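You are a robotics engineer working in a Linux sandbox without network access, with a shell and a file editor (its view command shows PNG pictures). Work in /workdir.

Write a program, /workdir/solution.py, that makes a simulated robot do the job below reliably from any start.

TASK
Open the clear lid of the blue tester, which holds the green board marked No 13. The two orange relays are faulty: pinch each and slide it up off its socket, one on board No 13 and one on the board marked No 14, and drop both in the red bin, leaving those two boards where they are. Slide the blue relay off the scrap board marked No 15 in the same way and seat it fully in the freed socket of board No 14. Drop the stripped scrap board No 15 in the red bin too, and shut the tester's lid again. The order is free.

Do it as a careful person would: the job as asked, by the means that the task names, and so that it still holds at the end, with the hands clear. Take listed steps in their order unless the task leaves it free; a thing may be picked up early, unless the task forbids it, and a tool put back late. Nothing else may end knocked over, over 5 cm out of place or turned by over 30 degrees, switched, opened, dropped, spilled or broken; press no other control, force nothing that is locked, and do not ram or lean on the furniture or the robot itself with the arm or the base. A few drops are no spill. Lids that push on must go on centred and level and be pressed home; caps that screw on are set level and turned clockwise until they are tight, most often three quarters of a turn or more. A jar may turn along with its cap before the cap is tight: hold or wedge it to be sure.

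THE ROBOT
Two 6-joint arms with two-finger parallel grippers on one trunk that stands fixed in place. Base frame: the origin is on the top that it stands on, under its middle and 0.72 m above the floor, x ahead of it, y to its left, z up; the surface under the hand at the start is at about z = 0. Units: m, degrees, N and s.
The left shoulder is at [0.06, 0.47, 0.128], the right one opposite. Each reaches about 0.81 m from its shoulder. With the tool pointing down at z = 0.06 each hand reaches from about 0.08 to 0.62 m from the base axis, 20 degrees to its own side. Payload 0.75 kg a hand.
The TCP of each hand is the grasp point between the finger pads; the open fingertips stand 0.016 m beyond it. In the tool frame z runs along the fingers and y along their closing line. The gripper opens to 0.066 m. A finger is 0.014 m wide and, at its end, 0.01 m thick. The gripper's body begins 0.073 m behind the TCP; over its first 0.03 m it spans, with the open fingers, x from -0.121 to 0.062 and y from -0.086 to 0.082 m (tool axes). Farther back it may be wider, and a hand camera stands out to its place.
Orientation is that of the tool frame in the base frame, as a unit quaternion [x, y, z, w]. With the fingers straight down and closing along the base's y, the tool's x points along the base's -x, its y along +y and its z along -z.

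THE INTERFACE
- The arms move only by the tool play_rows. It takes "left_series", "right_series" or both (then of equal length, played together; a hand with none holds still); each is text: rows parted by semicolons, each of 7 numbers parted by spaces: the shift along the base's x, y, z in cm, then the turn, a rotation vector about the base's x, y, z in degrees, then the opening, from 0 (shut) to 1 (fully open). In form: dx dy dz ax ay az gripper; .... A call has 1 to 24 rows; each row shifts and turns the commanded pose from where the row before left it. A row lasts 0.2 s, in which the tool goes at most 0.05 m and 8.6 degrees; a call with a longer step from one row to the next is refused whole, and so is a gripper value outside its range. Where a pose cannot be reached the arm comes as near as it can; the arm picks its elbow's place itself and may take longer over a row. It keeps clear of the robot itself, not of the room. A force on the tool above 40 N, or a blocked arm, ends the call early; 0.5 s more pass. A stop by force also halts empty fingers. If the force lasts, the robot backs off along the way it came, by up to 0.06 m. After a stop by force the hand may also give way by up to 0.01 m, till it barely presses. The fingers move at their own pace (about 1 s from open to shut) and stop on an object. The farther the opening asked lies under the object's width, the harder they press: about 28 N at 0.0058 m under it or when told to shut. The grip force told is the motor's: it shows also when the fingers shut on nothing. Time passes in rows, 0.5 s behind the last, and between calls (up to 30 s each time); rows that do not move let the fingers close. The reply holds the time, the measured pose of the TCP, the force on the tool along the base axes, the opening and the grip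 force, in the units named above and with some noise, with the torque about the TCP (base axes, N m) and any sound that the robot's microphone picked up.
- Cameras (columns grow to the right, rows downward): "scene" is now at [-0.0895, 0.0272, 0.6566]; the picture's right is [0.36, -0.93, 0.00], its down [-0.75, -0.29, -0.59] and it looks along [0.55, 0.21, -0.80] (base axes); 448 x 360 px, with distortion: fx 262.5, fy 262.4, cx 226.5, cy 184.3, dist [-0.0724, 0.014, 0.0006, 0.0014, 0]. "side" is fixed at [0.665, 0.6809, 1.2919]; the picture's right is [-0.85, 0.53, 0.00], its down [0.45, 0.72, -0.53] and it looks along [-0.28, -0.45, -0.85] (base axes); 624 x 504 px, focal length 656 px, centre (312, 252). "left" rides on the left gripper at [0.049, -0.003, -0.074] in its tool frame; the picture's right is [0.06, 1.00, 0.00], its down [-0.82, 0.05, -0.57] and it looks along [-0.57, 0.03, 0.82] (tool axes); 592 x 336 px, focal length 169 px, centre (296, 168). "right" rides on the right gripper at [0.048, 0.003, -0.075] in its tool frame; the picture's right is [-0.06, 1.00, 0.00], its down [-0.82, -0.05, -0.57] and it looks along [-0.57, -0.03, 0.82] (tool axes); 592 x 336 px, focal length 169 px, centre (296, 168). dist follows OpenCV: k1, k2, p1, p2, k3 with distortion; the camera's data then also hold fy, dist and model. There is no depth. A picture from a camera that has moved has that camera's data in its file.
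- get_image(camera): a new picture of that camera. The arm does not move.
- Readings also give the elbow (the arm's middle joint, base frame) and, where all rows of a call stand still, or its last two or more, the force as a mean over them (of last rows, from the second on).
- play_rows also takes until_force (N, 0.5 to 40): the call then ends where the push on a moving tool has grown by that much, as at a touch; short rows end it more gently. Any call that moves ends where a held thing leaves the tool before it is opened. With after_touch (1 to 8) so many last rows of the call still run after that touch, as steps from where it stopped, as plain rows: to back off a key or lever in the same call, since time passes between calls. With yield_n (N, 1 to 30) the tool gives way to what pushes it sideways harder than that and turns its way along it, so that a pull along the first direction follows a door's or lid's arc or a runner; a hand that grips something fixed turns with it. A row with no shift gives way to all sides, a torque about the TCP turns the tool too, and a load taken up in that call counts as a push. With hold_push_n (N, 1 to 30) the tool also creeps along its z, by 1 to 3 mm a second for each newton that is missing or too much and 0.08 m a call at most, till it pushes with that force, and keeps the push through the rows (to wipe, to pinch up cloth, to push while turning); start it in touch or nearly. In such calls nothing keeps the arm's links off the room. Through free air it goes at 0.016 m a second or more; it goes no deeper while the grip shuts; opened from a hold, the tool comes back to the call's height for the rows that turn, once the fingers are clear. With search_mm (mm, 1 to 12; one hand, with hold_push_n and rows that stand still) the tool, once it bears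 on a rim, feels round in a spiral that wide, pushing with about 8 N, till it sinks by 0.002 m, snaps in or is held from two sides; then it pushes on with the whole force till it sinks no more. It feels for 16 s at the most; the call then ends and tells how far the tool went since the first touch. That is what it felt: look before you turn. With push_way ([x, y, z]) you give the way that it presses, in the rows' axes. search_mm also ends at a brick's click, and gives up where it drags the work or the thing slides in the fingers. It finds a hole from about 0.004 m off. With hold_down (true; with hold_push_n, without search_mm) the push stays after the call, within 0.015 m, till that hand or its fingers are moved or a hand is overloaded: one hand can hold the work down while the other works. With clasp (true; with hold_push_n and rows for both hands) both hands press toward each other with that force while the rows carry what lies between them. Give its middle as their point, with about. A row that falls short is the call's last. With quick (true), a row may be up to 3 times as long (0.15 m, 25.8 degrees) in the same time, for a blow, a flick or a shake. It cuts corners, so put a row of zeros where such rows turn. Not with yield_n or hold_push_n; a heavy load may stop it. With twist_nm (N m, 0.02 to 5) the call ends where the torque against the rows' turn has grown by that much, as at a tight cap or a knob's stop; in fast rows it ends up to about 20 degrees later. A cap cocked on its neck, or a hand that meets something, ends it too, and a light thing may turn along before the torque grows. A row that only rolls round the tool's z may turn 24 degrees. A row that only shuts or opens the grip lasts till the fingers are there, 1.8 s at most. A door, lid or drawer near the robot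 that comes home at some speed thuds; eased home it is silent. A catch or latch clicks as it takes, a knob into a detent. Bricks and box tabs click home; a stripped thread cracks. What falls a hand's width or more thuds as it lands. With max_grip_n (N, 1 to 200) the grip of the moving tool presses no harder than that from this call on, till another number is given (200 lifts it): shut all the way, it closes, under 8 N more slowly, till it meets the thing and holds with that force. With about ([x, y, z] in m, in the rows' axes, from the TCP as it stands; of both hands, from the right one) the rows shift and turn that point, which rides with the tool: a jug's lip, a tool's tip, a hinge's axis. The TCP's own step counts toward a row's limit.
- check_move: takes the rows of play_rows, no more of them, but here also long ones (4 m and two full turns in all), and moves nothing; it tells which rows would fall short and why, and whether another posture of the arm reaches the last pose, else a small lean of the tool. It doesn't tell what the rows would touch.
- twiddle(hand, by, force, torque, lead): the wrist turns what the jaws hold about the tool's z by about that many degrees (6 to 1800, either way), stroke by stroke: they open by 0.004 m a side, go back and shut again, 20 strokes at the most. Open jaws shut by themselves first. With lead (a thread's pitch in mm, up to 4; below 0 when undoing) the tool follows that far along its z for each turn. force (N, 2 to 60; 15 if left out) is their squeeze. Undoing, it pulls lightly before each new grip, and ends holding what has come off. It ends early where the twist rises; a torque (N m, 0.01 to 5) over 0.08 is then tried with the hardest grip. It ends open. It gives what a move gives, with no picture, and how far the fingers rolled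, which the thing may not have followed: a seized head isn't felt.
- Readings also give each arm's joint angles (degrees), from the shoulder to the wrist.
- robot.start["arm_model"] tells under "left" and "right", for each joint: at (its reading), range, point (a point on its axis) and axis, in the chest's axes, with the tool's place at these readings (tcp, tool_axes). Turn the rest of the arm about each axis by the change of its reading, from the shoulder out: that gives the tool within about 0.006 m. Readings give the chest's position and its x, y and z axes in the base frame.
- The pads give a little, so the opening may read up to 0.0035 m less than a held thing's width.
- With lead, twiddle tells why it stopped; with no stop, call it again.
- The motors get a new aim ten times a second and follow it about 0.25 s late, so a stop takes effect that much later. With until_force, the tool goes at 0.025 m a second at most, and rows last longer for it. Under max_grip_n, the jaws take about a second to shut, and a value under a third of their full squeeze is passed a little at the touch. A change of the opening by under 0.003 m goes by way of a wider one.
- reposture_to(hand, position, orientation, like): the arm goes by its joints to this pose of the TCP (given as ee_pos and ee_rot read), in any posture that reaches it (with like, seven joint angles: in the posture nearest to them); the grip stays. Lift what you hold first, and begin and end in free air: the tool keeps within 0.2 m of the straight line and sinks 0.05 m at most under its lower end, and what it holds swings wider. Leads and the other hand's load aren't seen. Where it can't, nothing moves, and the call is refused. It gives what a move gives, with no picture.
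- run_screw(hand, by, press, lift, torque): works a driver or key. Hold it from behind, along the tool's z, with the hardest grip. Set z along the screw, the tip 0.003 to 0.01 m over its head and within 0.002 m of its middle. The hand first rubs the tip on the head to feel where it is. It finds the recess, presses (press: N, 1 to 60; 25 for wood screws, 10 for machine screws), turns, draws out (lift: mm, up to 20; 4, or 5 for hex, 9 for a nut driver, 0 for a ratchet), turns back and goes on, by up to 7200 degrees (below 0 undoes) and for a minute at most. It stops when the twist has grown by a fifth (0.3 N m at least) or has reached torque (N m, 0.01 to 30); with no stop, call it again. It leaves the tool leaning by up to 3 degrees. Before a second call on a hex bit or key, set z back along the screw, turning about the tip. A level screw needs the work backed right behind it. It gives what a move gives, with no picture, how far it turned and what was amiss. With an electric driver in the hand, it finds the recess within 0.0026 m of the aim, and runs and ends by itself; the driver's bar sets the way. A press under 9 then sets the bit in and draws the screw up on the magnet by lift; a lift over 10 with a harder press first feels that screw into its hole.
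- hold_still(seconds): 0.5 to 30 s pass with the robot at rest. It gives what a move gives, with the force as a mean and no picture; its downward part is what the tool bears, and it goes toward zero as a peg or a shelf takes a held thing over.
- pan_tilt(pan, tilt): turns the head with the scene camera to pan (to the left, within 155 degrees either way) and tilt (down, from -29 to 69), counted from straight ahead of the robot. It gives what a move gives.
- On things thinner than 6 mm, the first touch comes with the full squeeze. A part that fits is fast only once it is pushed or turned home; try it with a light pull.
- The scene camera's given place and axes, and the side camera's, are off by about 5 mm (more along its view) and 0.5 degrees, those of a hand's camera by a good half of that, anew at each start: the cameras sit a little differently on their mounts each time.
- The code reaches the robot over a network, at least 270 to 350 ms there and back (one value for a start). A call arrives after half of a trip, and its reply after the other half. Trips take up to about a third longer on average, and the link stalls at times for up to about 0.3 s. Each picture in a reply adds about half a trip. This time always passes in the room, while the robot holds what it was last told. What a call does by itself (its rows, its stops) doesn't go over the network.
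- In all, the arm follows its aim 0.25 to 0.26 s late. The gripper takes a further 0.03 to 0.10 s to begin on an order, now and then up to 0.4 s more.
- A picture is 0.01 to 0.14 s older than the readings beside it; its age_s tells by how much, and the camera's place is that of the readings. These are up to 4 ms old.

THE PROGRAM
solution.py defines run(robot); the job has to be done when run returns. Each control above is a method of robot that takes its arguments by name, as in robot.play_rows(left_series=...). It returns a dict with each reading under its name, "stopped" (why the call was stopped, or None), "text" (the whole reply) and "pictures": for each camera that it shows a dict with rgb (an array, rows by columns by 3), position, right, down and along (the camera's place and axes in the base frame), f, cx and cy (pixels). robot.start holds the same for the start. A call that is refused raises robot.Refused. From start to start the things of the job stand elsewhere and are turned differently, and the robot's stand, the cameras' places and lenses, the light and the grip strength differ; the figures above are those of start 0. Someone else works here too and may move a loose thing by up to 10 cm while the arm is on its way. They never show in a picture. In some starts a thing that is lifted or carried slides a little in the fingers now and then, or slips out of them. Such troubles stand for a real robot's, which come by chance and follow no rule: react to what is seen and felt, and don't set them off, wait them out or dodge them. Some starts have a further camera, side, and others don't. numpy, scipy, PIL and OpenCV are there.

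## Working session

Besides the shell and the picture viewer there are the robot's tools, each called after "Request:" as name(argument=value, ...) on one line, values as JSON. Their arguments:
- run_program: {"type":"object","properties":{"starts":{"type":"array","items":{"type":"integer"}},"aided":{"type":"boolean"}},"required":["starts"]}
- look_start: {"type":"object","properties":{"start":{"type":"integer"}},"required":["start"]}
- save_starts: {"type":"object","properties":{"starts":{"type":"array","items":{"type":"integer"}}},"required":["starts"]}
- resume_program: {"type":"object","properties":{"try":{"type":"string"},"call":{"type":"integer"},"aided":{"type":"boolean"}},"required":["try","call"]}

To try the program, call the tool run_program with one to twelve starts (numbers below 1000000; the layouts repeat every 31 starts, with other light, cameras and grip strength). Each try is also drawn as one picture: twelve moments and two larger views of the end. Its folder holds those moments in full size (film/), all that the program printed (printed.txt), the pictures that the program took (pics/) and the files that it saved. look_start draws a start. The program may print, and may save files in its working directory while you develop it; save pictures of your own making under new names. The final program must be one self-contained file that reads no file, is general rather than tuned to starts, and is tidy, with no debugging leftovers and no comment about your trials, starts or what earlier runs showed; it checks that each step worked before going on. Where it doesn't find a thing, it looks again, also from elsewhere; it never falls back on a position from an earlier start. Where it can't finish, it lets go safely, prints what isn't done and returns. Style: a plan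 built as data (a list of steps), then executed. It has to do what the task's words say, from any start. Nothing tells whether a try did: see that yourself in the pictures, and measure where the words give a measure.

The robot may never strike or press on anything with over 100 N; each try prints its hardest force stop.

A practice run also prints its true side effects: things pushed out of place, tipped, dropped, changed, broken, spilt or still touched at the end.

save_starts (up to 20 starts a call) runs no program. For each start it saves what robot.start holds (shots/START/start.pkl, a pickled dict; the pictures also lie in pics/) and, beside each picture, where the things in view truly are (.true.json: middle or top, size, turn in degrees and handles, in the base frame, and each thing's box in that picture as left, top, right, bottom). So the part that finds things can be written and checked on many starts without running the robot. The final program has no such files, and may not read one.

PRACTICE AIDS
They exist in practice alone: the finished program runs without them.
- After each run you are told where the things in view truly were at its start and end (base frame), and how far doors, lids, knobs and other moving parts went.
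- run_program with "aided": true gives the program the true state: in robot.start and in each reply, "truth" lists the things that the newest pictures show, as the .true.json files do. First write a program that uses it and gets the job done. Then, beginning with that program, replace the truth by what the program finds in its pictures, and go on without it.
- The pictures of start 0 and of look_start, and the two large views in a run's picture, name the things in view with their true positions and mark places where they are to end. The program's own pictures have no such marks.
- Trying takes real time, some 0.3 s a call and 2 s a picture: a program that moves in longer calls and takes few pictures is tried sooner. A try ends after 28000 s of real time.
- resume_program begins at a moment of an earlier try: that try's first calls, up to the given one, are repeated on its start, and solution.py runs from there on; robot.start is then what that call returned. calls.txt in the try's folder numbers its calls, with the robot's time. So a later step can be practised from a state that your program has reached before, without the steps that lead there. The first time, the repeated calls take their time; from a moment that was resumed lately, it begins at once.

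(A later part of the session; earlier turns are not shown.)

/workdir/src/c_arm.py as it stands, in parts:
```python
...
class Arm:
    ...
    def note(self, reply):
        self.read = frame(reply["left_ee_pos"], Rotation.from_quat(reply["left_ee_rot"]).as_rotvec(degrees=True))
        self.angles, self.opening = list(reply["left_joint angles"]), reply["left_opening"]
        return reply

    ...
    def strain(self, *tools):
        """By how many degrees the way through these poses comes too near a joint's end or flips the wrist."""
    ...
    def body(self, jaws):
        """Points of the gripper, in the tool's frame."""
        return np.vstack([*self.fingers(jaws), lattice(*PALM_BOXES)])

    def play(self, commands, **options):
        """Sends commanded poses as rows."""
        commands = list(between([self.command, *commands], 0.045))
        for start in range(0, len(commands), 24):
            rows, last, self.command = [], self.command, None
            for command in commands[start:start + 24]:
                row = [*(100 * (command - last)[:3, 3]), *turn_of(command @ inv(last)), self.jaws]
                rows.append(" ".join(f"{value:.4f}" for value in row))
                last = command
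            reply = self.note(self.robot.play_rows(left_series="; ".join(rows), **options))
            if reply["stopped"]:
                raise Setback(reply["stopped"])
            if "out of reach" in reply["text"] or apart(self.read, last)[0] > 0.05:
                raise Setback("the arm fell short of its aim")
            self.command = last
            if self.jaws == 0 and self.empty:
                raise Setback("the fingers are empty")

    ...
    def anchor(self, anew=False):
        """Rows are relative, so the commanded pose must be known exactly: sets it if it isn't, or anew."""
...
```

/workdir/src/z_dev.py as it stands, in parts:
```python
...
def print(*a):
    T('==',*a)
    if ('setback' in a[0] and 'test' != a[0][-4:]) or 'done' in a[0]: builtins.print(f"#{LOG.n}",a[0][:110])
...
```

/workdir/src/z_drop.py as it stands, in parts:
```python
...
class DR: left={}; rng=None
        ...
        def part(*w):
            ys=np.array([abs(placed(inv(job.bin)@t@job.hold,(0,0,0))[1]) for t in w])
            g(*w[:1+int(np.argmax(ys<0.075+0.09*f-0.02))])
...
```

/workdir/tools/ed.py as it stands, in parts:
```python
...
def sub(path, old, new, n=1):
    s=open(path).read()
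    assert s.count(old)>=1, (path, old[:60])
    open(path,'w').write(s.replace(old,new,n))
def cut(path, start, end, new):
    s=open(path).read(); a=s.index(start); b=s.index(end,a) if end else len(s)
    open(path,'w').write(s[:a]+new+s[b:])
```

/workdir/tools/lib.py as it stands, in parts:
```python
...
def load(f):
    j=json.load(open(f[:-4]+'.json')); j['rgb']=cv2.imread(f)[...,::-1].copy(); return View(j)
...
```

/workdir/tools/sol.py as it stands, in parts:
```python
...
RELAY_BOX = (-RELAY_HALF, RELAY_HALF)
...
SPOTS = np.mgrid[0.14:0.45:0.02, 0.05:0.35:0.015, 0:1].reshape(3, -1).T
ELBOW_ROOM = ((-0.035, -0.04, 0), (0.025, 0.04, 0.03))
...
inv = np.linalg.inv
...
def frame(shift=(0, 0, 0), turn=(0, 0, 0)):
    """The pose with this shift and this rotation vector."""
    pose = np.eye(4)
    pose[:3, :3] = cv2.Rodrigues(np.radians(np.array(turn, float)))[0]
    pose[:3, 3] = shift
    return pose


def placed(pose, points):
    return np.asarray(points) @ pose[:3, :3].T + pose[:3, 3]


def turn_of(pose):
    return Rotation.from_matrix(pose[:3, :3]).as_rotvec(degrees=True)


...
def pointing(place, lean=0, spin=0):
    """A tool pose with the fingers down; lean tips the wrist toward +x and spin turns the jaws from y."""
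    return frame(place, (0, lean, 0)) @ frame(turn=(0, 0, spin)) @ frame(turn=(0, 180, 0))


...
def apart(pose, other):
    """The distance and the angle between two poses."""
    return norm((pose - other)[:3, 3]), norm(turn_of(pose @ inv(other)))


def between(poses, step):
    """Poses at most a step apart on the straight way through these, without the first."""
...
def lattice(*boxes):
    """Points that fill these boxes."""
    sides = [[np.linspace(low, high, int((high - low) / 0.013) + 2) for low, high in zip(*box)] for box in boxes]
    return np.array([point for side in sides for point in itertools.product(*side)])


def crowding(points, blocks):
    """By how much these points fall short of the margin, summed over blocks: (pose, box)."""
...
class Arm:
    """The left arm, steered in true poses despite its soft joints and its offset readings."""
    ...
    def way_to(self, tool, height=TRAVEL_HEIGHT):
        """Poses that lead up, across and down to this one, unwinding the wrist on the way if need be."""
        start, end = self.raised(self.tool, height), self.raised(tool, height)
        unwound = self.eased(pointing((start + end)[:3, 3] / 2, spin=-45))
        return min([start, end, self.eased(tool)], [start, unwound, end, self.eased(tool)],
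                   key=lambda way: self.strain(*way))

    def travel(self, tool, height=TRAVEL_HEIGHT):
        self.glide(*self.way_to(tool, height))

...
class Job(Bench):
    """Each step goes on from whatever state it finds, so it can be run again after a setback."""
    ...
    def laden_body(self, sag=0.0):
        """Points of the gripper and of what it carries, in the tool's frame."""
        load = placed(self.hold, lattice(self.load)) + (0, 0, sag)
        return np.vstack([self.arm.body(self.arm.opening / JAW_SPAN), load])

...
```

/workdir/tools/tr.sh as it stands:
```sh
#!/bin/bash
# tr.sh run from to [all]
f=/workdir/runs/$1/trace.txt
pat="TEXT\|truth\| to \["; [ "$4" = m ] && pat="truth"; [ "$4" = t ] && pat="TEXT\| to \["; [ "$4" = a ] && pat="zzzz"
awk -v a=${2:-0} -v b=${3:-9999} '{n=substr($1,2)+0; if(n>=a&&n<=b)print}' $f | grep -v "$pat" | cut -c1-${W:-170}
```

```bash
cd /workdir; cat body.py | head -40; grep TEXT runs/026_start13/trace.txt | cut -c1-220; grep TEXT runs/026_start0/trace.txt | cut -c1-220; grep -n "lean 48" runs/026_start*/trace.txt | cut -c1-150
```

```text
def run(robot):
    a=Arm(robot); K=Kin(robot.start['arm_model']['left'])
    Y=[t for t in robot.start['truth'] if t['name']=='tester lid'][0]['centre'][1]-0.27
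    p=np.array([0.22,Y+.05,0.10]); R=ori()
    a.go([0.22,Y+.05,0.25],R)
    r=robot.reposture_to(hand='left',position=p.tolist(),orientation=R.as_quat().tolist()); print(r['text'])
    a.p=p; a.R=R; a.path([],still=2)
    q0=K.ik(T(p,R),np.radians(a.r['left_joint angles'])[K.k])
    def goq(d,still=0):
        M=K.fk(q0+np.radians(d)); a.go(M[:3,3],Rot.from_matrix(M[:3,:3]),still=still,quiet=True)
    sg=np.array([1,1,-1,1,1,-1])
    for d in list(np.arange(1,11)*.2)+list(np.arange(9,-11,-1)*.2)+list(np.arange(-9,11)*.2): goq(d*sg)
    for _ in range(8): goq(2*sg,still=4)
    for d in list(np.arange(19,-1,-1)*.1): goq(d*sg,still=2)
    for _ in range(5): goq(0*sg,still=4)
    for d in (5,-5,0,1,2,0,-1,-2,2,0): goq(d*sg); goq(d*sg); goq(d*sg)
    for p,l,s in (([0.22,Y+.05,0.10],0,0),([0.24,Y,0.06],25,0),([0.28,Y,0.05],30,0),([0.25,Y+.06,0.06],20,0),([0.27,Y-.02,0.065],20,0),([0.22,Y+.05,0.055],0,0),([0.22,Y+.03,0.08],0,90),([0.24,Y+.05,0.06],10,45),([0.38,Y+.05,0.08],0,0),([0.40,Y,0.07],10,0),([0.36,Y+.03,0.08],0,90)):
        a.go(p,ori(l,s),still=3,quiet=True); a.pic('left')
    for g in (1,.75,.5,.25,0):
        a.go([0.12,Y+.1,0.06] if g<1 else [0.15,Y+.1,.15],ori(20,0),still=3,g=g,quiet=True); a.path([],still=3,quiet=True); a.pic('left')
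    a.save()
#53 t126 TEXT ['stopped in row 12 (left hand): the held thing left the tool; the commanded pose is now the measured one']
#105 t245 TEXT ['heard: thud', 'stopped in row 19 (left hand): the held thing left the tool; the commanded pose is now the measured one']
#137 t313 TEXT ["left hand out of reach, approached as far as the arm can: row 6 (row 6: the arm would meet the robot's body; short by 0.003 m and 0.0 degrees)"]
#177 t413 TEXT ["left hand out of reach, approached as far as the arm can: row 6 (row 6: the arm would meet the robot's body; short by 0.004 m and 0.0 degrees)"]
#222 t527 TEXT ["left hand out of reach, approached as far as the arm can: row 7 (row 7: the arm would meet the robot's body; short by 0.003 m and 0.0 degrees)"]
#261 t626 TEXT ["left hand out of reach, approached as far as the arm can: row 6 (row 6: the arm would meet the robot's body; short by 0.004 m and 0.0 degrees)"]
#295 t707 TEXT ["left hand out of reach, approached as far as the arm can: row 7 (row 7: the arm would meet the robot's body; short by 0.003 m and 0.0 degrees)"]
#334 t809 TEXT ["left hand out of reach, approached as far as the arm can: row 5 (row 5: the arm would meet the robot's body; short by 0.004 m and 0.0 degrees)"]
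#377 t917 TEXT ["left hand out of reach, approached as far as the arm can: row 7 (row 7: the arm would meet the robot's body; short by 0.004 m and 0.0 degrees)"]
#441 t1072 TEXT ["left hand out of reach, approached as far as the arm can: row 5 (row 5: the arm would meet the robot's body; short by 0.004 m and 0.0 degrees)"]
#78 t184 TEXT ["left hand out of reach, approached as far as the arm can: row 3 (row 3: the arm would meet the robot's body; short by 0.003 m and 0.0 degrees)"]
#106 t249 TEXT ["left hand out of reach, approached as far as the arm can: row 4 (row 4: the arm would meet the robot's body; short by 0.005 m and 0.0 degrees)"]
#136 t316 TEXT ["left hand out of reach, approached as far as the arm can: row 3 (row 3: the arm would meet the robot's body; short by 0.003 m and 0.0 degrees)"]
runs/026_start0/trace.txt:85:#77 t182  to [140.  275.   52.4] lean 48 err [-0.3  1.2 -2.3][0.2 0.3 0.2] op 49.4
runs/026_start0/trace.txt:110:#105 t247  to [140.  275.   52.4] lean 48 err [ 0.   0.6 -0.6][-0.3  0.4  0. ] op 49.2
runs/026_start0/trace.txt:136:#135 t315  to [140.  275.   52.1] lean 48 err [ 0.6  1.9 -1.8][-0.1  0.4  0.2] op 49.2
runs/026_start0/trace.txt:161:#164 t380  to [160.  275.   52.1] lean 48 err [-0.1  2.3 -1.3][0.1 0.2 0.3] op 49.0
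runs/026_start0/trace.txt:162:#165 t382  to [160.  275.   32.1] lean 48 err [-0.4 -0.3  0.4][-0.2  0.2  0.3] op 49.0
runs/026_start0/trace.txt:163:#167 t386  to [122.3 274.5  66.2] lean 48 err [ 0.8 -1.1  0.8][-0.1 -0.   0.2] op 65.4
runs/026_start0/trace.txt:196:#192 t442  to [160. 275.  53.] lean 48 err [-1.8 -0.7  0.6][-0.4  0.4  0.2] op 49.2
runs/026_start0/trace.txt:197:#193 t445  to [160. 275.  33.] lean 48 err [-0.9 -0.2 -0.4][-0.2  0.3  0. ] op 49.2
runs/026_start0/trace.txt:198:#195 t448  to [122.1 274.7  66.5] lean 48 err [-2.3 -0.9  1.1][-0.7  0.4  0.1] op 65.0
runs/026_start0/trace.txt:199:#197 t452  to [119.8 273.7 190. ] lean 48 err [ 0.5  2.1 -1.8][-0.1  0.4 -0. ] op 65.0
runs/026_start0/trace.txt:223:#217 t496  to [160.  275.   51.7] lean 48 err [-0.3 -0.1 -0.8][-0.   0.5  0.1] op 48.9
runs/026_start0/trace.txt:224:#218 t498  to [160.  275.   31.7] lean 48 err [-0.5 -1.   0.7][-0.4  0.2  0.3] op 48.9
runs/026_start0/trace.txt:225:#220 t502  to [122.4 274.4  65.8] lean 48 err [-0.6 -1.7  0.8][-0.3  0.1  0.5] op 65.3
runs/026_start0/trace.txt:226:#222 t506  to [121.8 272.7 190. ] lean 48 err [ 1.7  3.1 -0.7][ 0.1  0.4 -0.1] op 65.3
runs/026_start0/trace.txt:250:#242 t550  to [160.  275.   52.5] lean 48 err [-0.8  1.  -1.2][-0.1  0.4  0.2] op 49.4
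runs/026_start0/trace.txt:251:#243 t553  to [160.  275.   32.5] lean 48 err [-1.3  0.  -0.8][0.3 0.2 0.3] op 49.4
runs/026_start0/trace.txt:252:#245 t557  to [121.6 274.8  65.2] lean 48 err [-1.1 -0.4 -1.4][0.3 0.4 0.3] op 65.3
runs/026_start1/trace.txt:88:#80 t185  to [140.  230.   53.8] lean 48 err [-0.2  1.4 -0.2][-0.1  0.4  0.4] op 48.9
runs/026_start1/trace.txt:89:#81 t187  to [140.  230.   33.8] lean 48 err [ 0.9 -1.5  5.2][-0.9 -0.5  0.1] op 48.9
runs/026_start1/trace.txt:123:#107 t245  to [140.  230.   54.6] lean 48 err [-0.2 -0.3  0.1][-0.2  0.3  0.2] op 49.0
runs/026_start1/trace.txt:124:#108 t248  to [140.  230.   34.6] lean 48 err [ 0.4 -1.3  4.5][-0.3 -0.6 -0.8] op 49.0
runs/026_start1/trace.txt:126:#112 t257  to [101.9 229.4 190. ] lean 48 err [-0.3  0.4  0.1][-0.4  0.4 -0. ] op 65.1
runs/026_start1/trace.txt:150:#131 t300  to [140.  230.   52.3] lean 48 err [-0.4  0.  -0.4][-0.3  0.5  0.3] op 49.4
runs/026_start1/trace.txt:151:#132 t303  to [140.  230.   32.3] lean 48 err [ 1.5 -1.9  4. ][-0.  -0.3 -0.5] op 49.1
runs/026_start1/trace.txt:152:#134 t308  to [104.2 228.3  69.8] lean 48 err [-0.7  0.4 -0.1][-0.3  0.4 -0.1] op 65.0
runs/026_start1/trace.txt:153:#136 t312  to [103.5 228.6 190. ] lean 48 err [-0.6  1.4  1.7][-0.1  0.4  0.1] op 65.0
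runs/026_start1/trace.txt:177:#155 t354  to [140.  230.   52.7] lean 48 err [ 0.  -0.3  0.3][-0.3  0.6  0.2] op 49.3
runs/026_start1/trace.txt:178:#156 t357  to [140.  230.   32.7] lean 48 err [ 0.3 -1.9  3.8][-0.2 -0.2 -0.3] op 49.3
runs/026_start1/trace.txt:179:#158 t362  to [103.2 228.2  70. ] lean 48 err [-0.5  0.2  0.3][-0.3  0.3  0. ] op 65.0
runs/026_start1/trace.txt:180:#160 t366  to [102.7 228.3 190. ] lean 48 err [-0.3  0.5  0.7][-0.3  0.4 -0.2] op 65.0
runs/026_start13/trace.txt:86:#78 t183  to [160.  275.   49.9] lean 48 err [-0.8  0.1 -0.1][-0.4  0.2  0.7] op 49.0
runs/026_start13/trace.txt:87:#79 t186  to [160.  275.   29.9] lean 48 err [-0.4 -0.8  0.1][-0.1  0.  -0.1] op 49.0
runs/026_start13/trace.txt:88:#81 t190  to [122.5 274.3  63.5] lean 48 err [-1.8 -0.5  2.5][-1.   0.6  0.2] op 65.3
runs/026_start13/trace.txt:158:#136 t311  to [140.  275.   52.1] lean 48 err [-0.4  0.3 -2.7][ 0.1  0.3 -0. ] op 48.8
runs/026_start13/trace.txt:161:#139 t316  to [124.8 273.9  49. ] lean 48 err [-1.2 -0.3  1.3][-0.6  0.5 -0.1] op 48.8
runs/026_start13/trace.txt:197:#176 t411  to [140.  275.   52.6] lean 48 err [-1.6  0.7 -0.1][-0.   0.2  0.2] op 49.3
runs/026_start13/trace.txt:200:#179 t417  to [124.3 275.2  51.5] lean 48 err [-0.8 -1.  -0.2][-0.5  0.4  0. ] op 49.3
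runs/026_start13/trace.txt:249:#221 t525  to [140.  275.   52.9] lean 48 err [-1.8 -2.1  2.3][-0.6  0.2  0.1] op 49.1
runs/026_start13/trace.txt:252:#223 t530  to [124.5 273.9  50. ] lean 48 err [-0.9 -1.8  1.2][-0.6  0.4  0.2] op 49.1
runs/026_start13/trace.txt:288:#260 t624  to [140.  275.   52.6] lean 48 err [-1.3  0.6 -0.7][-0.2  0.4 -0. ] op 49.3
runs/026_start13/trace.txt:291:#263 t629  to [125.5 275.2  51.9] lean 48 err [-1.1 -1.2 -0.4][ 0.1  0.1 -0.3] op 49.3
runs/026_start13/trace.txt:319:#294 t705  to [140.  275.   53.1] lean 48 err [-0.8 -0.2  0.4][-0.2  0.2  0.4] op 49.2
runs/026_start13/trace.txt:322:#296 t710  to [125.2 275.8  51.3] lean 48 err [-1.  -1.   0.5][-0.4  0.2 -0.3] op 49.2
runs/026_start13/trace.txt:358:#333 t808  to [140.  275.   52.7] lean 48 err [-0.4  0.7 -1.6][-0.2  0.2  0.2] op 48.9
runs/026_start13/trace.txt:361:#336 t813  to [125.  275.5  52.6] lean 48 err [-0.8 -1.   1.1][-0.2  0.3  0.3] op 48.9
runs/026_start13/trace.txt:408:#376 t915  to [140.  275.   52.2] lean 48 err [-1.9 -0.7  1.1][-0.5  0.3  0.1] op 49.5
runs/026_start13/trace.txt:411:#378 t919  to [124.3 275.4  51.2] lean 48 err [-1.9 -4.3  3.4][-1.8  0.4 -0.4] op 49.5
runs/026_start13/trace.txt:455:#415 t1014  to [140.  275.   52.7] lean 48 err [-0.6 -1.4  0.3][-0.4  0.2  0. ] op 49.6
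runs/026_start13/trace.txt:456:#416 t1017  to [140.  275.   32.7] lean 48 err [-0.6 -0.7  2.4][0.  0.1 0.1] op 49.6
runs/026_start13/trace.txt:457:#418 t1021  to [102.2 274.1  68.7] lean 48 err [-1.1 -1.5  2.9][-0.5  0.5  0.3] op 65.7
runs/026_start13/trace.txt:458:#420 t1025  to [101.1 272.4 190. ] lean 48 err [-0.4 -0.3  1.5][-0.1  0.3 -0. ] op 65.7
runs/026_start13/trace.txt:482:#440 t1071  to [140.  275.   52.2] lean 48 err [-1.8  1.7 -1.7][0.5 0.5 0. ] op 49.0
runs/026_start7/trace.txt:85:#77 t182  to [160.  245.   53.7] lean 48 err [-0.5 -1.3 -0.6][-0.4  0.8  0. ] op 49.6
runs/026_start7/trace.txt:86:#78 t185  to [160.  245.   33.7] lean 48 err [ 0.8 -2.   3.8][-1.4 -0.2  0.4] op 49.3
runs/026_start7/trace.txt:87:#80 t189  to [122.9 243.6  70. ] lean 48 err [ 0.2 -0.9  4.5][-1.5  0.9 -0. ] op 65.3
runs/026_start7/trace.txt:120:#105 t245  to [160.  275.   51.6] lean 48 err [-0.6  1.8 -1.2][-0.1  0.4  0.3] op 49.7
runs/026_start7/trace.txt:121:#106 t248  to [160.  275.   31.6] lean 48 err [-0.5 -1.4  1.5][-0.1 -0.1 -0.3] op 49.7
runs/026_start7/trace.txt:122:#108 t252  to [121.9 274.4  66.3] lean 48 err [-1.7 -0.7  0.4][-0.3  0.4  0.1] op 65.4
runs/026_start7/trace.txt:123:#110 t256  to [120.3 273.6 190. ] lean 48 err [0.8 2.5 0.6][-0.2  0.2  0.1] op 65.4
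runs/026_start7/trace.txt:147:#130 t301  to [160. 275.  52.] lean 48 err [-1.6  1.  -1.4][-0.   0.3  0.1] op 48.9
runs/026_start7/trace.txt:148:#131 t304  to [160. 275.  32.] lean 48 err [ 0.5 -2.8  3.9][ 0.1 -0.6 -1. ] op 48.9
runs/026_start7/trace.txt:149:#133 t307  to [121.8 273.4  67.5] lean 48 err [-0.2  0.2  1.8][-0.3  0.4  0.2] op 65.2
runs/026_start7/trace.txt:175:#156 t359  to [160.  275.   52.6] lean 48 err [-0.2 -0.1 -1.1][-0.4  0.3  0.1] op 49.3
runs/026_start7/trace.txt:176:#157 t361  to [160.  275.   32.6] lean 48 err [ 0.2 -2.1  2.2][-0.1  0.  -0.5] op 49.6
runs/026_start7/trace.txt:177:#159 t365  to [123.  273.6  68.3] lean 48 err [0.2 0.9 1.5][-0.5  0.4  0.2] op 65.7
runs/026_start7/trace.txt:178:#161 t369  to [123.1 274.4 190. ] lean 48 err [-0.2  2.  -0.7][-0.   0.   0.1] op 65.7
```

View /workdir/runs/026_start13/film.png

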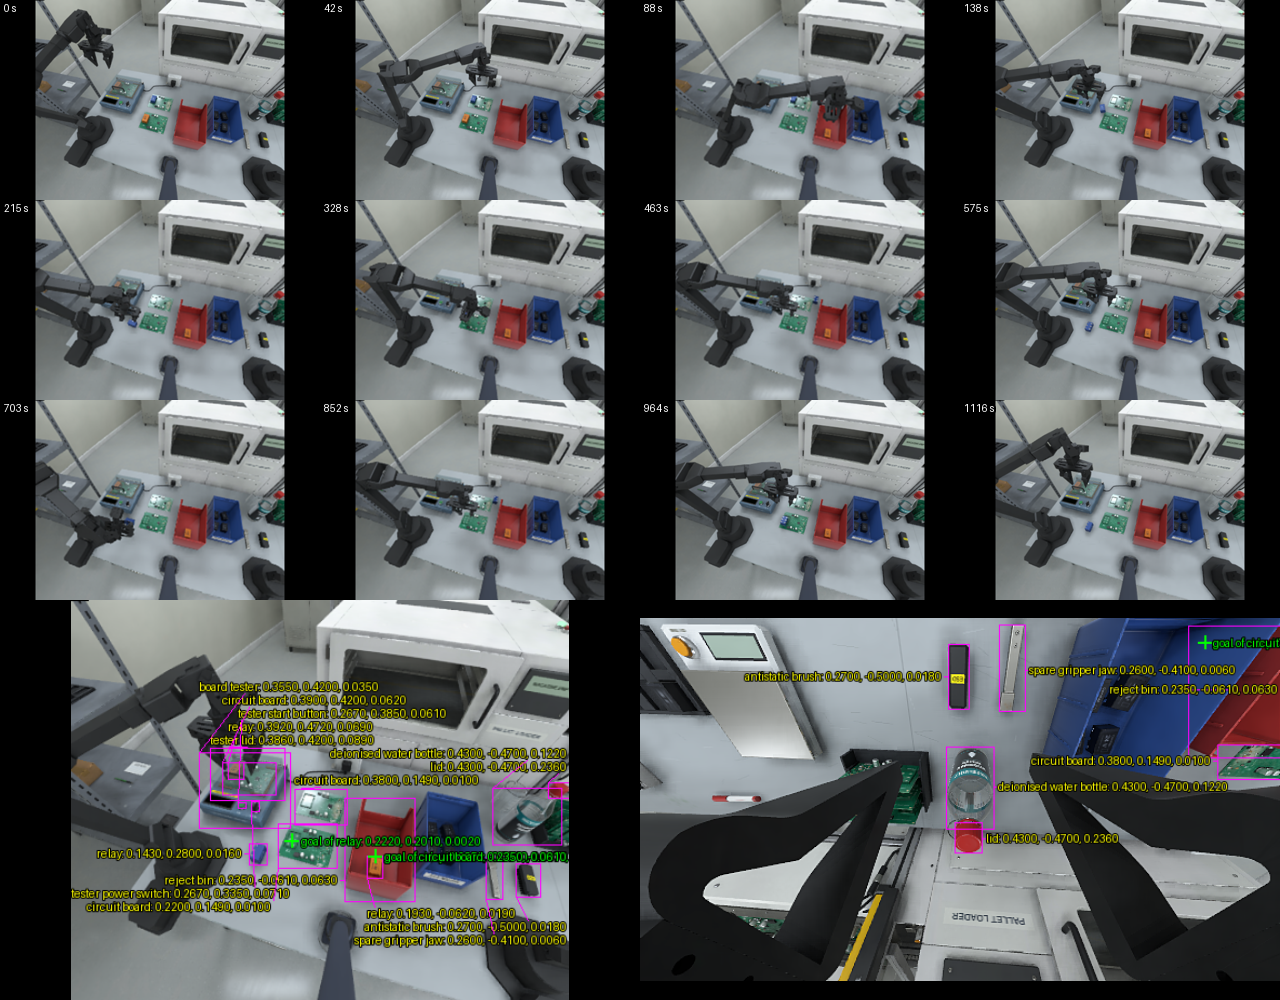

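```bash
cd /workdir; grep -l check_move runs/*/solution.py explib*.py src*/*.py 2>/dev/null | head; grep -h -i "check_move" runs/*/calls.txt | head -3; grep -rh -i "would fall\|all rows\|reach" runs/00[0-9]_start0/printed.txt 2>/dev/null | head; cat src/z_exp.py | head -40; cat tools/build.sh; cat src/z_drop.py; cat tools/bd.sh
```

```text
runs/003_start0/solution.py
38 41.6 s check_move
left hand would fall short: row 1 (row 1: the arm is stretched; short by 0.095 m and 0.0 degrees; no clear posture reaches the last pose from here)
47.8 cmd [0.5238 0.419  0.2744] err [  1.5443   2.5    -11.3061] [ 0.6 -0.3 -0.2] F [-15.5, 1.9, -8.6] op 0.0201 0.1 None ['left hand out of reach, approached as far as the arm can: row 6 (row 6: joint 5 at its end (1 is at the shoulder); short by 0.007 m and 0.0 degrees)']

import pickle
def glide2(self, goal, jig, gain, step=0.004, hold=1):
    self.anchor()
    here = self.read
    path = [self.solve(here, np.array(self.angles)[self.real])]
    shift, turn = (goal - here)[:3, 3], turn_of(goal @ inv(here))
    count = int(max(norm(shift) / step, norm(turn) / min(6, 400 * step))) + 1
    for share in np.arange(1, count + 1) / count:
        pose = frame(here[:3, 3] + share * shift, share * turn) @ moved(here, -here[:3, 3])
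        path.append(self.solve(pose, path[-1]))
    ways = np.clip(np.diff(path, axis=0) / 0.03, -1, 1)
    middle, half = self.lead.mean(0), (self.lead[0] - self.lead[1]) / 2
    last = path[-1] + ways[-1] * half
    aims = [path[0] + ways[0] * half, *(path[1:] + ways * half), last - jig*np.eye(6)[5]*np.sign(ways[-1][5]+1e-9), *[last]*hold, path[-1]]
    self.play([self.forward(aim + middle)[0] for aim in aims])
    short = np.clip(path[-1] - self.solve(self.read, path[-1]), -0.6, 0.6)
    self.lead += gain * short * [ways[-1] == 1, ways[-1] == -1]
    self.lead = np.array([self.lead.max(0).clip(-0.8, 0.8), self.lead.min(0).clip(-3.5, 0.3)])
    return short, ways[-1]

def run(robot):
    arm=Arm(robot); arm.jaws=0.0
    arm.anchor()
    home=moved(arm.read,(0,0,0.005)); out=[]
    lead0=arm.lead.copy()
    for jig,gain,hold in ((0,0.8,1),(0.9,0.8,2),(0.9,0.4,2),(0,0.4,2),(0.9,0.4,4)):
        rng=np.random.default_rng(0); arm.lead=lead0.copy(); E=[]; S=[]
        for k in range(36):
            goal=moved(home, rng.normal(0,1,3)*(0.001,0.001,0.002))
            s,w=glide2(arm,goal,jig,gain,hold=hold)
            E.append((arm.read-goal)[:3,3]*1000); S.append(s)
        E=np.array(E)[8:]; S=np.array(S)[8:]
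        print(jig,gain,hold,'rms',np.sqrt((E**2).mean(0)).round(2),'max',np.abs(E).max(0).round(1),'joint',S.std(0).round(2)); print(arm.lead.round(2).ravel())
#!/bin/bash
cd /workdir; cat src/[a-y]_*.py > solution.py; cp solution.py tools/sol.py
if [ -n "$1" ]; then cat "$1" >> solution.py; fi

# deliberate releases, for testing the recovery
MODE='@MODE@'
if MODE=='blue': TRIES=14; PLAN=[p for p in PLAN if 'lid' not in p[0] and 'No 13' not in p[0] and 'board No 15' not in p[0]]
if MODE=='board': TRIES=14; PLAN=[p for p in PLAN if 'find' in p[0] or 'drop board' in p[0]]; _sv=Job.survey
if MODE=='orange': TRIES=14; PLAN=PLAN[:5]
_carry=Job.carry
class DR: left={}; rng=None
def truth(job,name):
    t=job.robot.get_image(camera='scene').get('truth') or []
    return ' '.join(f"{x['centre']}{x.get('yaw')}/{x.get('tilt','')}" for x in t if x['name']==name and -0.2<x['centre'][1] and x['centre'][1:] not in([0.422,0.069],[0.472,0.069],[0.522,0.069]) and not (name!='relay' and x['centre'][2]==0.062))
def carry(job,goal):
    import sys
    caller=sys._getframe(1).f_code.co_name; arm=job.arm
    if DR.rng is None: DR.rng=np.random.default_rng(int(abs(job.bin[0,3])*1e7)+@SEED@)
    r=DR.rng
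    key=(caller,job.load is BOARD_BOX,job.binned>0)
    left=DR.left.setdefault(key,{'all':1,'orange':2*(caller=='carry_over_bin'),'blue':2*(caller=='move_relay'),'board':3*key[1]}[MODE])
    if not left or caller=='set_down': return _carry(job,goal)
    f=r.uniform(0,1)
    if MODE=='blue':
        p=job.seat(14)[:3,3]+(0.16*f,r.uniform(-0.01,0.02),r.uniform(0.035,0.06))
        arm.travel(pointing(p,lean=r.uniform(-40,25),spin=r.uniform(-60,60)),0.12)
    else:
        def part(*w):
            ys=np.array([abs(placed(inv(job.bin)@t@job.hold,(0,0,0))[1]) for t in w])
            g(*w[:1+int(np.argmax(ys<0.075+0.09*f-0.02))])
        g=arm.glide; arm.glide=part
        try: _carry(job,goal)
        finally: del arm.glide
    DR.left[key]-=1; job.let_go(0.008); job.robot.hold_still(seconds=1)
    builtins.print(f"#{LOG.n} REL {f:.2f} z{arm.tool[2,3]:.2f}",truth(job,'circuit board' if key[1] else 'relay'))
    raise Setback('test')
Job.carry=carry
if MODE=='board':
    def strip(job):
        job.pull_relay(15); job.carry_over_bin(lambda: job.along_bin((0,0,0))@pointing((0,0,0.19))); job.let_go(0.012)
    PLAN.insert(1,('strip',(strip,),True))
#!/bin/bash
cd /workdir; tools/build.sh src/z_dev.py; sed "s/@MODE@/$1/; s/@SEED@/${2:-0}/" src/z_drop.py >> solution.py
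```

```bash
cd /workdir; W=230 tools/tr.sh 026_start13 176 190 a | sed 's/relay\[0.392[^r]*relay\[0.193[^r]*//; s/circu.*//' | grep -v "label None"; echo; W=230 tools/tr.sh 026_start13 260 272 a | sed 's/relay\[0.392[^r]*relay\[0.193[^r]*//; s/circu.*//' | grep -v "label None"; echo;  W=230 tools/tr.sh 026_start13 368 398 a | sed 's/relay\[0.392[^r]*relay\[0.193[^r]*//; s/circu.*//' | grep -v "label None"
```

```text
#176 t411  to [140.  275.   52.6] lean 48 err [-1.6  0.7 -0.1][-0.   0.2  0.2] op 49.3
#177 t413 TEXT ["left hand out of reach, approached as far as the arm can: row 6 (row 6: the arm would meet the robot's body; short by 0.004 m and 0.0 degrees)"]
#177 t413 ==   setback: the arm fell short of its aim
#179 t417  to [124.3 275.2  51.5] lean 48 err [-0.8 -1.  -0.2][-0.5  0.4  0. ] op 49.3
#182 t428  to [220.1 208.8  59.8] lean 21 err [-0.6  0.2 -1.1][ 0.3 -0.1 -0. ] op 49.1
#183 t428       truth relay[0.219, 0.201, 0.04]90.0/175 
#183 t428     board 43 [ 3.7 -1.1  1. ][ 0.1 -0.5  0.2]
#184 t439  to [420.   65.   48.2] lean 21 err [-0.4  2.1 -5.7][ 0.5  0.2 -0. ] op 49.1
#185 t441  to [420.   65.   28.2] lean 21 err [ 1.4 -2.6  6.4][-0.6 -0.3 -0.4] op 49.1
#187 t446  to [421.1  81.   81.3] lean 22 err [ 0.5  1.7 -9. ][0.6 0.6 0.2] op 65.1
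#187 t446 ==   setback: the blue relay's label does not show
#189 t450  to [421.8 104.8 128.1] lean 22 err [-0.6  1.7 -4.6][ 0.6  0.2 -0.3] op 65.1

#260 t624  to [140.  275.   52.6] lean 48 err [-1.3  0.6 -0.7][-0.2  0.4 -0. ] op 49.3
#261 t626 TEXT ["left hand out of reach, approached as far as the arm can: row 6 (row 6: the arm would meet the robot's body; short by 0.004 m and 0.0 degrees)"]
#261 t626 ==   setback: the arm fell short of its aim
#263 t629  to [125.5 275.2  51.9] lean 48 err [-1.1 -1.2 -0.4][ 0.1  0.1 -0.3] op 49.3
#266 t641  to [140.  275.   47.5] lean 18 err [-0.2  0.3 -0.4][ 0.1 -0.1 -0.3] op 49.3
#267 t644  to [140.  275.   27.5] lean 18 err [ 0.8 -1.4  4.1][-0.5 -0.1 -0.2] op 49.1
#269 t649  to [156.4 274.1  79.4] lean 18 err [ 0.8 -0.4  0. ][-0.  -0.4 -0.3] op 65.3
#269 t649 == see that the blue relay is still seated
#271 t654  to [219.6 200.7  76.6] lean 0 err [-0.7  0.5 -0.4][ 0.1  0.1 -0.1] op 65.3
#272 t654     board 70 [-0.7  0.3  0. ][0.  0.1 0. ]

#368 t889  to [419.5  65.6  57.8] lean 13 err [ 0.1  1.1 -0.1][ 0. -0.  0.] op 65.1
#369 t889       truth relay[0.42, 0.054, 0.015]91.0/180 
#369 t889     present 0.96
#370 t892  to [420.1  58.9  31.4] lean 11 err [ 0.2  0.1 -0.6][-0.1  0.   0.2] op 65.1
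#372 t896  to [420.3  59.1  34.7] lean 12 err [-0.3 -0.1 -2.4][ 0.1  0.2 -0.1] op 49.5
#373 t898  to [420.3  59.1  39.7] lean 12 err [-0.4 -0.2 -5.8][0.2 0.3 0.1] op 49.5
#374 t903  to [420.3  59.1  70.7] lean 12 err [ -0.9   1.2 -10.2][ 0.7  0.7 -0. ] op 49.5
#376 t915  to [140.  275.   52.2] lean 48 err [-1.9 -0.7  1.1][-0.5  0.3  0.1] op 49.5
#377 t917 TEXT ["left hand out of reach, approached as far as the arm can: row 7 (row 7: the arm would meet the robot's body; short by 0.004 m and 0.0 degrees)"]
#377 t917 ==   setback: the arm fell short of its aim
#378 t919  to [124.3 275.4  51.2] lean 48 err [-1.9 -4.3  3.4][-1.8  0.4 -0.4] op 49.5
#381 t930  to [219.2 207.4  58.1] lean 14 err [ 0.2 -0.3  0.1][ 0.  -0.2 -0.3] op 48.9
#382 t930       truth relay[0.219, 0.202, 0.04]90.0/179 
#382 t930     board 33 [ 3.5 -1.   0.8][ 0.3 -0.5  0.3]
#383 t938  to [200.  215.   46.5] lean 14 err [-0.7  0.5  0.1][-0.  -0.1 -0.4] op 48.9
#384 t941  to [200.  215.   26.5] lean 14 err [ 3.  -6.1 12.4][-2.  -0.9  0.3] op 48.9
#386 t946  to [202.5 222.6  87.3] lean 17 err [ 1.5 -0.4  6.4][-1.  -0.7 -0.2] op 65.0
#386 t946 ==   setback: the blue relay's label does not show
#388 t950  to [202.2 240.2 150.7] lean 18 err [-0.2  0.1  2.9][-0.3 -0.3  0. ] op 65.0
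#391 t958  to [221.8 199.7  76.6] lean 0 err [-0.9 -1.4 -0.5][ 0.2 -0.  -0. ] op 65.0
#392 t958       truth relay[0.203, 0.204, 0.023]90.0/180 
#392 t958     board 71 [-3.2  0.4 -0.7][-0.3  0.6 -0.4]
#394 t964  to [221.  198.1 190. ] lean 1 err [-0.3 -0.9  1.7][ 0.  -0.2 -0. ] op 65.0
#395 t964       truth relay[0.203, 0.204, 0.023]90.0/180 
#396 t967  to [230.7 197.2 210. ] lean 0 err [-2.4  0.7  0.1][-0.  -0.1 -0.2] op 65.0
#397 t967       truth relay[0.203, 0.204, 0.023]90.0/180 
#398 t967       truth relay[0.203, 0.204, 0.023]90.0/180 
```

```bash
cd /workdir; cat tools/ed.py; cat > /tmp/e1.py <<'EOF'
from ed import *
cut(A, '    def play(self, commands, **options):', '            if reply["stopped"]:', '''    def rows(self, commands):
        """The rows that lead from the first of these commanded poses through the others."""
        steps = ([*(100 * (after - before)[:3, 3]), *turn_of(after @ inv(before)), self.jaws]
                 for before, after in zip(commands, commands[1:]))
        return "; ".join(" ".join(f"{value:.4f}" for value in step) for step in steps)

    def reaches(self, *tools):
        """Whether the way through these poses strains no joint and keeps clear of the robot's own body."""
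        if self.strain(*tools):
            return False
        self.anchor()
        rows = self.rows([self.command, *map(self.as_read, tools)])
        return "would meet" not in self.robot.check_move(left_series=rows)["text"]

    def play(self, commands, **options):
        """Sends commanded poses, as many at a time as a call takes."""
        commands = [self.command, *between([self.command, *commands], 0.045)]
        for start in range(0, len(commands) - 1, 24):
            part, self.command = commands[start:start + 25], None
            reply = self.note(self.robot.play_rows(left_series=self.rows(part), **options))
''')
sub(A, 'apart(self.read, last)[0] > 0.05', 'apart(self.read, part[-1])[0] > 0.05')
sub(A, '            self.command = last\n', '            self.command = part[-1]\n')
EOF
tools/py /tmp/e1.py; sed -n '/def rows/,/def empty/p' src/c_arm.py
```

```text
H,V,A,J,Z=['/workdir/src/'+n for n in('a_head.py','b_vision.py','c_arm.py','d_job.py','z_dev.py')]
def sub(path, old, new, n=1):
    s=open(path).read()
    assert s.count(old)>=1, (path, old[:60])
    open(path,'w').write(s.replace(old,new,n))
def cut(path, start, end, new):
    s=open(path).read(); a=s.index(start); b=s.index(end,a) if end else len(s)
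    open(path,'w').write(s[:a]+new+s[b:])
    def rows(self, commands):
        """The rows that lead from the first of these commanded poses through the others."""
        steps = ([*(100 * (after - before)[:3, 3]), *turn_of(after @ inv(before)), self.jaws]
                 for before, after in zip(commands, commands[1:]))
        return "; ".join(" ".join(f"{value:.4f}" for value in step) for step in steps)

    def reaches(self, *tools):
        """Whether the way through these poses strains no joint and keeps clear of the robot's own body."""
        if self.strain(*tools):
            return False
        self.anchor()
        rows = self.rows([self.command, *map(self.as_read, tools)])
        return "would meet" not in self.robot.check_move(left_series=rows)["text"]

    def play(self, commands, **options):
        """Sends commanded poses, as many at a time as a call takes."""
        commands = [self.command, *between([self.command, *commands], 0.045)]
        for start in range(0, len(commands) - 1, 24):
            part, self.command = commands[start:start + 25], None
            reply = self.note(self.robot.play_rows(left_series=self.rows(part), **options))
            if reply["stopped"]:
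                raise Setback(reply["stopped"])
            if "out of reach" in reply["text"] or apart(self.read, part[-1])[0] > 0.05:
                raise Setback("the arm fell short of its aim")
            self.command = part[-1]
            if self.jaws == 0 and self.empty:
                raise Setback("the fingers are empty")

    @property
    def empty(self):
```

```bash
cd /workdir; tools/build.sh; cat > /tmp/s1.py <<'EOF'
import pickle, time
from sol import *
class R:
    class Refused(Exception): pass
    start=pickle.load(open('/workdir/shots/0/start.pkl','rb'))
for Y in (0.10,0.15,0.20):
    job=Job(R); arm=job.arm
    job.boards={14:frame((0.22,Y,0)),15:frame((0.38,Y,0)),13:frame((0.39,Y+0.27,0.052))}
    job.bin=frame((0.25,Y-0.2,0)); job.sockets={}
    for name,grip,tool in (('roll',pointing((0,0,0.013),lean=15),pointing((0,0,0),lean=-48)),('flat',pointing((0,0,0.013),lean=0),pointing((0,0,0),lean=0))):
        relay=frame(turn=(0,0,90 if name=='roll' else 0))
        job.hold,job.load=inv(grip)@relay,RELAY_BOX; arm.opening=0.049 if name=='roll' else 0.031
        blocks=job.blocks()[1:]
        tool=tool.copy(); tool[2, 3] = -placed(tool @ job.hold, lattice(job.load))[:, 2].min()
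        room = np.vstack([placed(tool, job.laden_body()), placed(tool, arm.body(1.0)), placed(pointing((0.01, 0, 0.03), lean=15), arm.body(1.0))])
        t=time.time()
        res=[(crowding(lattice(ELBOW_ROOM)+s,blocks),crowding(room+s,blocks),s) for s in SPOTS]
        res.sort(key=lambda r:r[0]*3+r[1])
        print(Y,name,'%.1fs'%(time.time()-t),' '.join(f"({r[2][0]*1000:.0f},{r[2][1]*1000:.0f}):{r[0]*1000:.0f}/{r[1]*1000:.0f}" for r in res[:14]))
print(arm.points)
EOF
tools/py /tmp/s1.py
```

```text
0.1 roll 1.9s (140,230):1/6 (160,230):1/10 (180,230):1/11 (140,245):0/23 (140,260):0/28 (140,275):0/31 (180,245):0/32 (160,245):0/36 (140,215):12/1 (160,260):0/41 (160,215):12/6 (160,275):0/44 (140,170):12/9 (140,185):12/9
0.1 flat 1.9s (140,230):1/6 (160,230):1/8 (180,230):1/9 (140,245):0/23 (140,260):0/28 (140,275):0/31 (180,245):0/32 (140,215):12/0 (160,245):0/36 (160,215):12/2 (160,260):0/41 (140,200):12/7 (160,200):12/7 (180,215):12/7
0.15 roll 1.7s (140,275):6/3 (160,275):6/8 (180,275):6/14 (140,290):0/36 (140,260):12/6 (160,260):12/6 (160,290):0/44 (180,290):0/44 (140,215):12/9 (140,230):12/9 (140,245):12/9 (180,260):12/11 (160,230):12/12 (160,245):12/12
0.15 flat 1.6s (140,275):6/3 (160,275):6/5 (180,275):6/10 (140,260):12/0 (140,290):0/36 (160,260):12/2 (180,260):12/7 (160,290):0/44 (180,290):0/44 (140,215):12/12 (140,230):12/12 (140,245):12/12 (160,230):12/12 (160,245):12/12
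0.2 roll 1.8s (140,275):12/12 (440,65):0/52 (160,275):12/17 (280,260):12/19 (140,260):16/9 (240,260):12/21 (440,260):12/22 (180,275):12/22 (400,260):12/24 (260,260):12/25 (140,290):12/27 (280,275):12/28 (420,260):12/28 (440,50):0/65
0.2 flat 1.7s (440,50):0/15 (440,65):0/15 (420,50):0/34 (420,65):0/34 (440,80):11/16 (140,275):12/15 (440,95):12/16 (160,275):12/17 (420,110):12/19 (440,110):12/19 (240,260):12/20 (400,260):12/20 (420,125):12/20 (440,125):12/20
[[0.0601 0.4701 0.08  ]
 [0.0601 0.4701 0.128 ]
 [0.03   0.4913 0.4317]
 [0.172  0.3912 0.5307]
 [0.243  0.3411 0.5802]
 [0.2424 0.3416 0.4755]]
```

```bash
cd /workdir; cat > /tmp/z_map.py <<'EOF'

def run(robot):
    arm=Arm(robot); arm.travel(pointing((0.2,0.25,0.19))); arm.jaws=1.0
    shown=set()
    for lean,spin in ((-48,0),(0,0),(15,0)):
        print('lean',lean,'   y from 0.05 step 0.03')
        for x in np.arange(0.06,0.23,0.02):
            line=''
            for y in np.arange(0.05,0.42,0.03):
                tools=arm.way_to(pointing((x,y,0.025),lean,spin))
                if arm.strain(*tools): line+='S'; continue
                t=robot.check_move(left_series=arm.rows([arm.command,*map(arm.as_read,tools)]))['text']
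                c='B' if 'would meet' in t else 'F' if 'fall short' in t else '.'
                line+=c
                if c not in shown: shown.add(c); print(t[:250])
            print('%.2f'%x,line)
EOF
tools/build.sh /tmp/z_map.py
```

```text
(no output)
```

Request:
run_program(starts=[13], aided=true)

```text
start 13: the program ran to its end; ended at 172 s after 322 calls; force stops 0; side effects: none; picture: runs/027_start13/film.png
truly, at the start (base frame, m): tester lid middle [0.386, 0.42, 0.089], turned to -0.0 degrees (shut 0.0, open 85.0); relay middle [0.392, 0.472, 0.069], turned -90.0 degrees; reject bin middle [0.235, -0.061, 0.063], turned 91.0 degrees; relay middle [0.222, 0.202, 0.017], turned -90.0 degrees; relay middle [0.382, 0.202, 0.017], turned -90.0 degrees; relay socket of board No 14 top [0.222, 0.202, 0.002], turned -90.0 degrees; circuit board middle [0.38, 0.15, 0.01], turned -90.0 degrees; lid middle [0.43, -0.47, 0.236], turned -90.0 degrees; deionised water bottle middle [0.43, -0.47, 0.122], turned -90.0 degrees; tester start button middle [0.267, 0.385, 0.061], slid to -0.0 (shut 0.0, open 0.004); tester power switch middle [0.267, 0.335, 0.071], turned to 0.0 degrees (shut 0.0, open 90.0); circuit board middle [0.39, 0.42, 0.062], turned -90.0 degrees; board tester middle [0.355, 0.42, 0.035], turned -90.0 degrees; antistatic brush middle [0.27, -0.5, 0.018], turned -90.0 degrees; spare gripper jaw middle [0.26, -0.41, 0.006], turned -90.0 degrees; circuit board middle [0.435, -0.66, 0.064], turned -90.0 degrees
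truly, at the end (base frame, m): tester lid middle [0.386, 0.42, 0.089], turned to -0.0 degrees (shut 0.0, open 85.0); relay middle [0.392, 0.472, 0.069], turned -90.0 degrees; reject bin middle [0.235, -0.061, 0.063], turned 91.0 degrees; relay middle [0.222, 0.202, 0.017], turned -90.0 degrees; relay middle [0.382, 0.202, 0.017], turned -90.0 degrees; relay socket of board No 14 top [0.222, 0.202, 0.002], turned -90.0 degrees; circuit board middle [0.38, 0.15, 0.01], turned -90.0 degrees; lid middle [0.43, -0.47, 0.236], turned -90.0 degrees; tester power switch middle [0.267, 0.335, 0.071], turned to 0.0 degrees (shut 0.0, open 90.0); tester start button middle [0.267, 0.385, 0.061], slid to -0.0 (shut 0.0, open 0.004); circuit board middle [0.22, 0.15, 0.01], turned -90.0 degrees; deionised water bottle middle [0.43, -0.47, 0.122], turned -90.0 degrees; board tester middle [0.355, 0.42, 0.035], turned -90.0 degrees; circuit board middle [0.39, 0.42, 0.062], turned -90.0 degrees; antistatic brush middle [0.27, -0.5, 0.018], turned -90.0 degrees; spare gripper jaw middle [0.26, -0.41, 0.006], turned -90.0 degrees
truly, parts that move: tester lid turns from 0 (shut) to 85 (open) degrees: -0 at the start, -0 to -0 on the way, -0 at the end; tester start button slides from 0 (shut) to 4 (open) mm: -0 at the start, -0 to -0 on the way, -0 at the end; tester power switch turns from 0 (shut) to 90 (open) degrees: 0 at the start, 0 to 0 on the way, 0 at the end
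lean -48    y from 0.05 step 0.03
left hand would fall short: row 2, 3 (row 2: the arm would meet the robot's body; short by 0.018 m and 3.0 degrees; no clear posture reaches the last pose from here)
every row is in reach
0.06 BBB....SSSSSS
0.08 BBB.....SSSSS
0.10 BB......SSSSS
0.12 BB......SSSSS
0.14 BB......BSSSS
0.16 ........BBSSS
0.18 ........BBBBS
0.20 ........BBBBS
0.22 .........BBBS
lean 0    y from 0.05 step 0.03
0.06 BB.......BBBB
0.08 .........BBBB
0.10 .........BBBB
0.12 .........BBBB
0.14 .........BBBB
0.16 ..........BBB
0.18 ..........BBB
0.20 .............
0.22 .............
lean 15    y from 0.05 step 0.03
0.06 B........BBBB
0.08 .........BBBB
0.10 .........BBBB
0.12 .........BBBB
0.14 .........BBBB
0.16 ..........BBB
0.18 ...........BB
0.20 .............
0.22 .............
```

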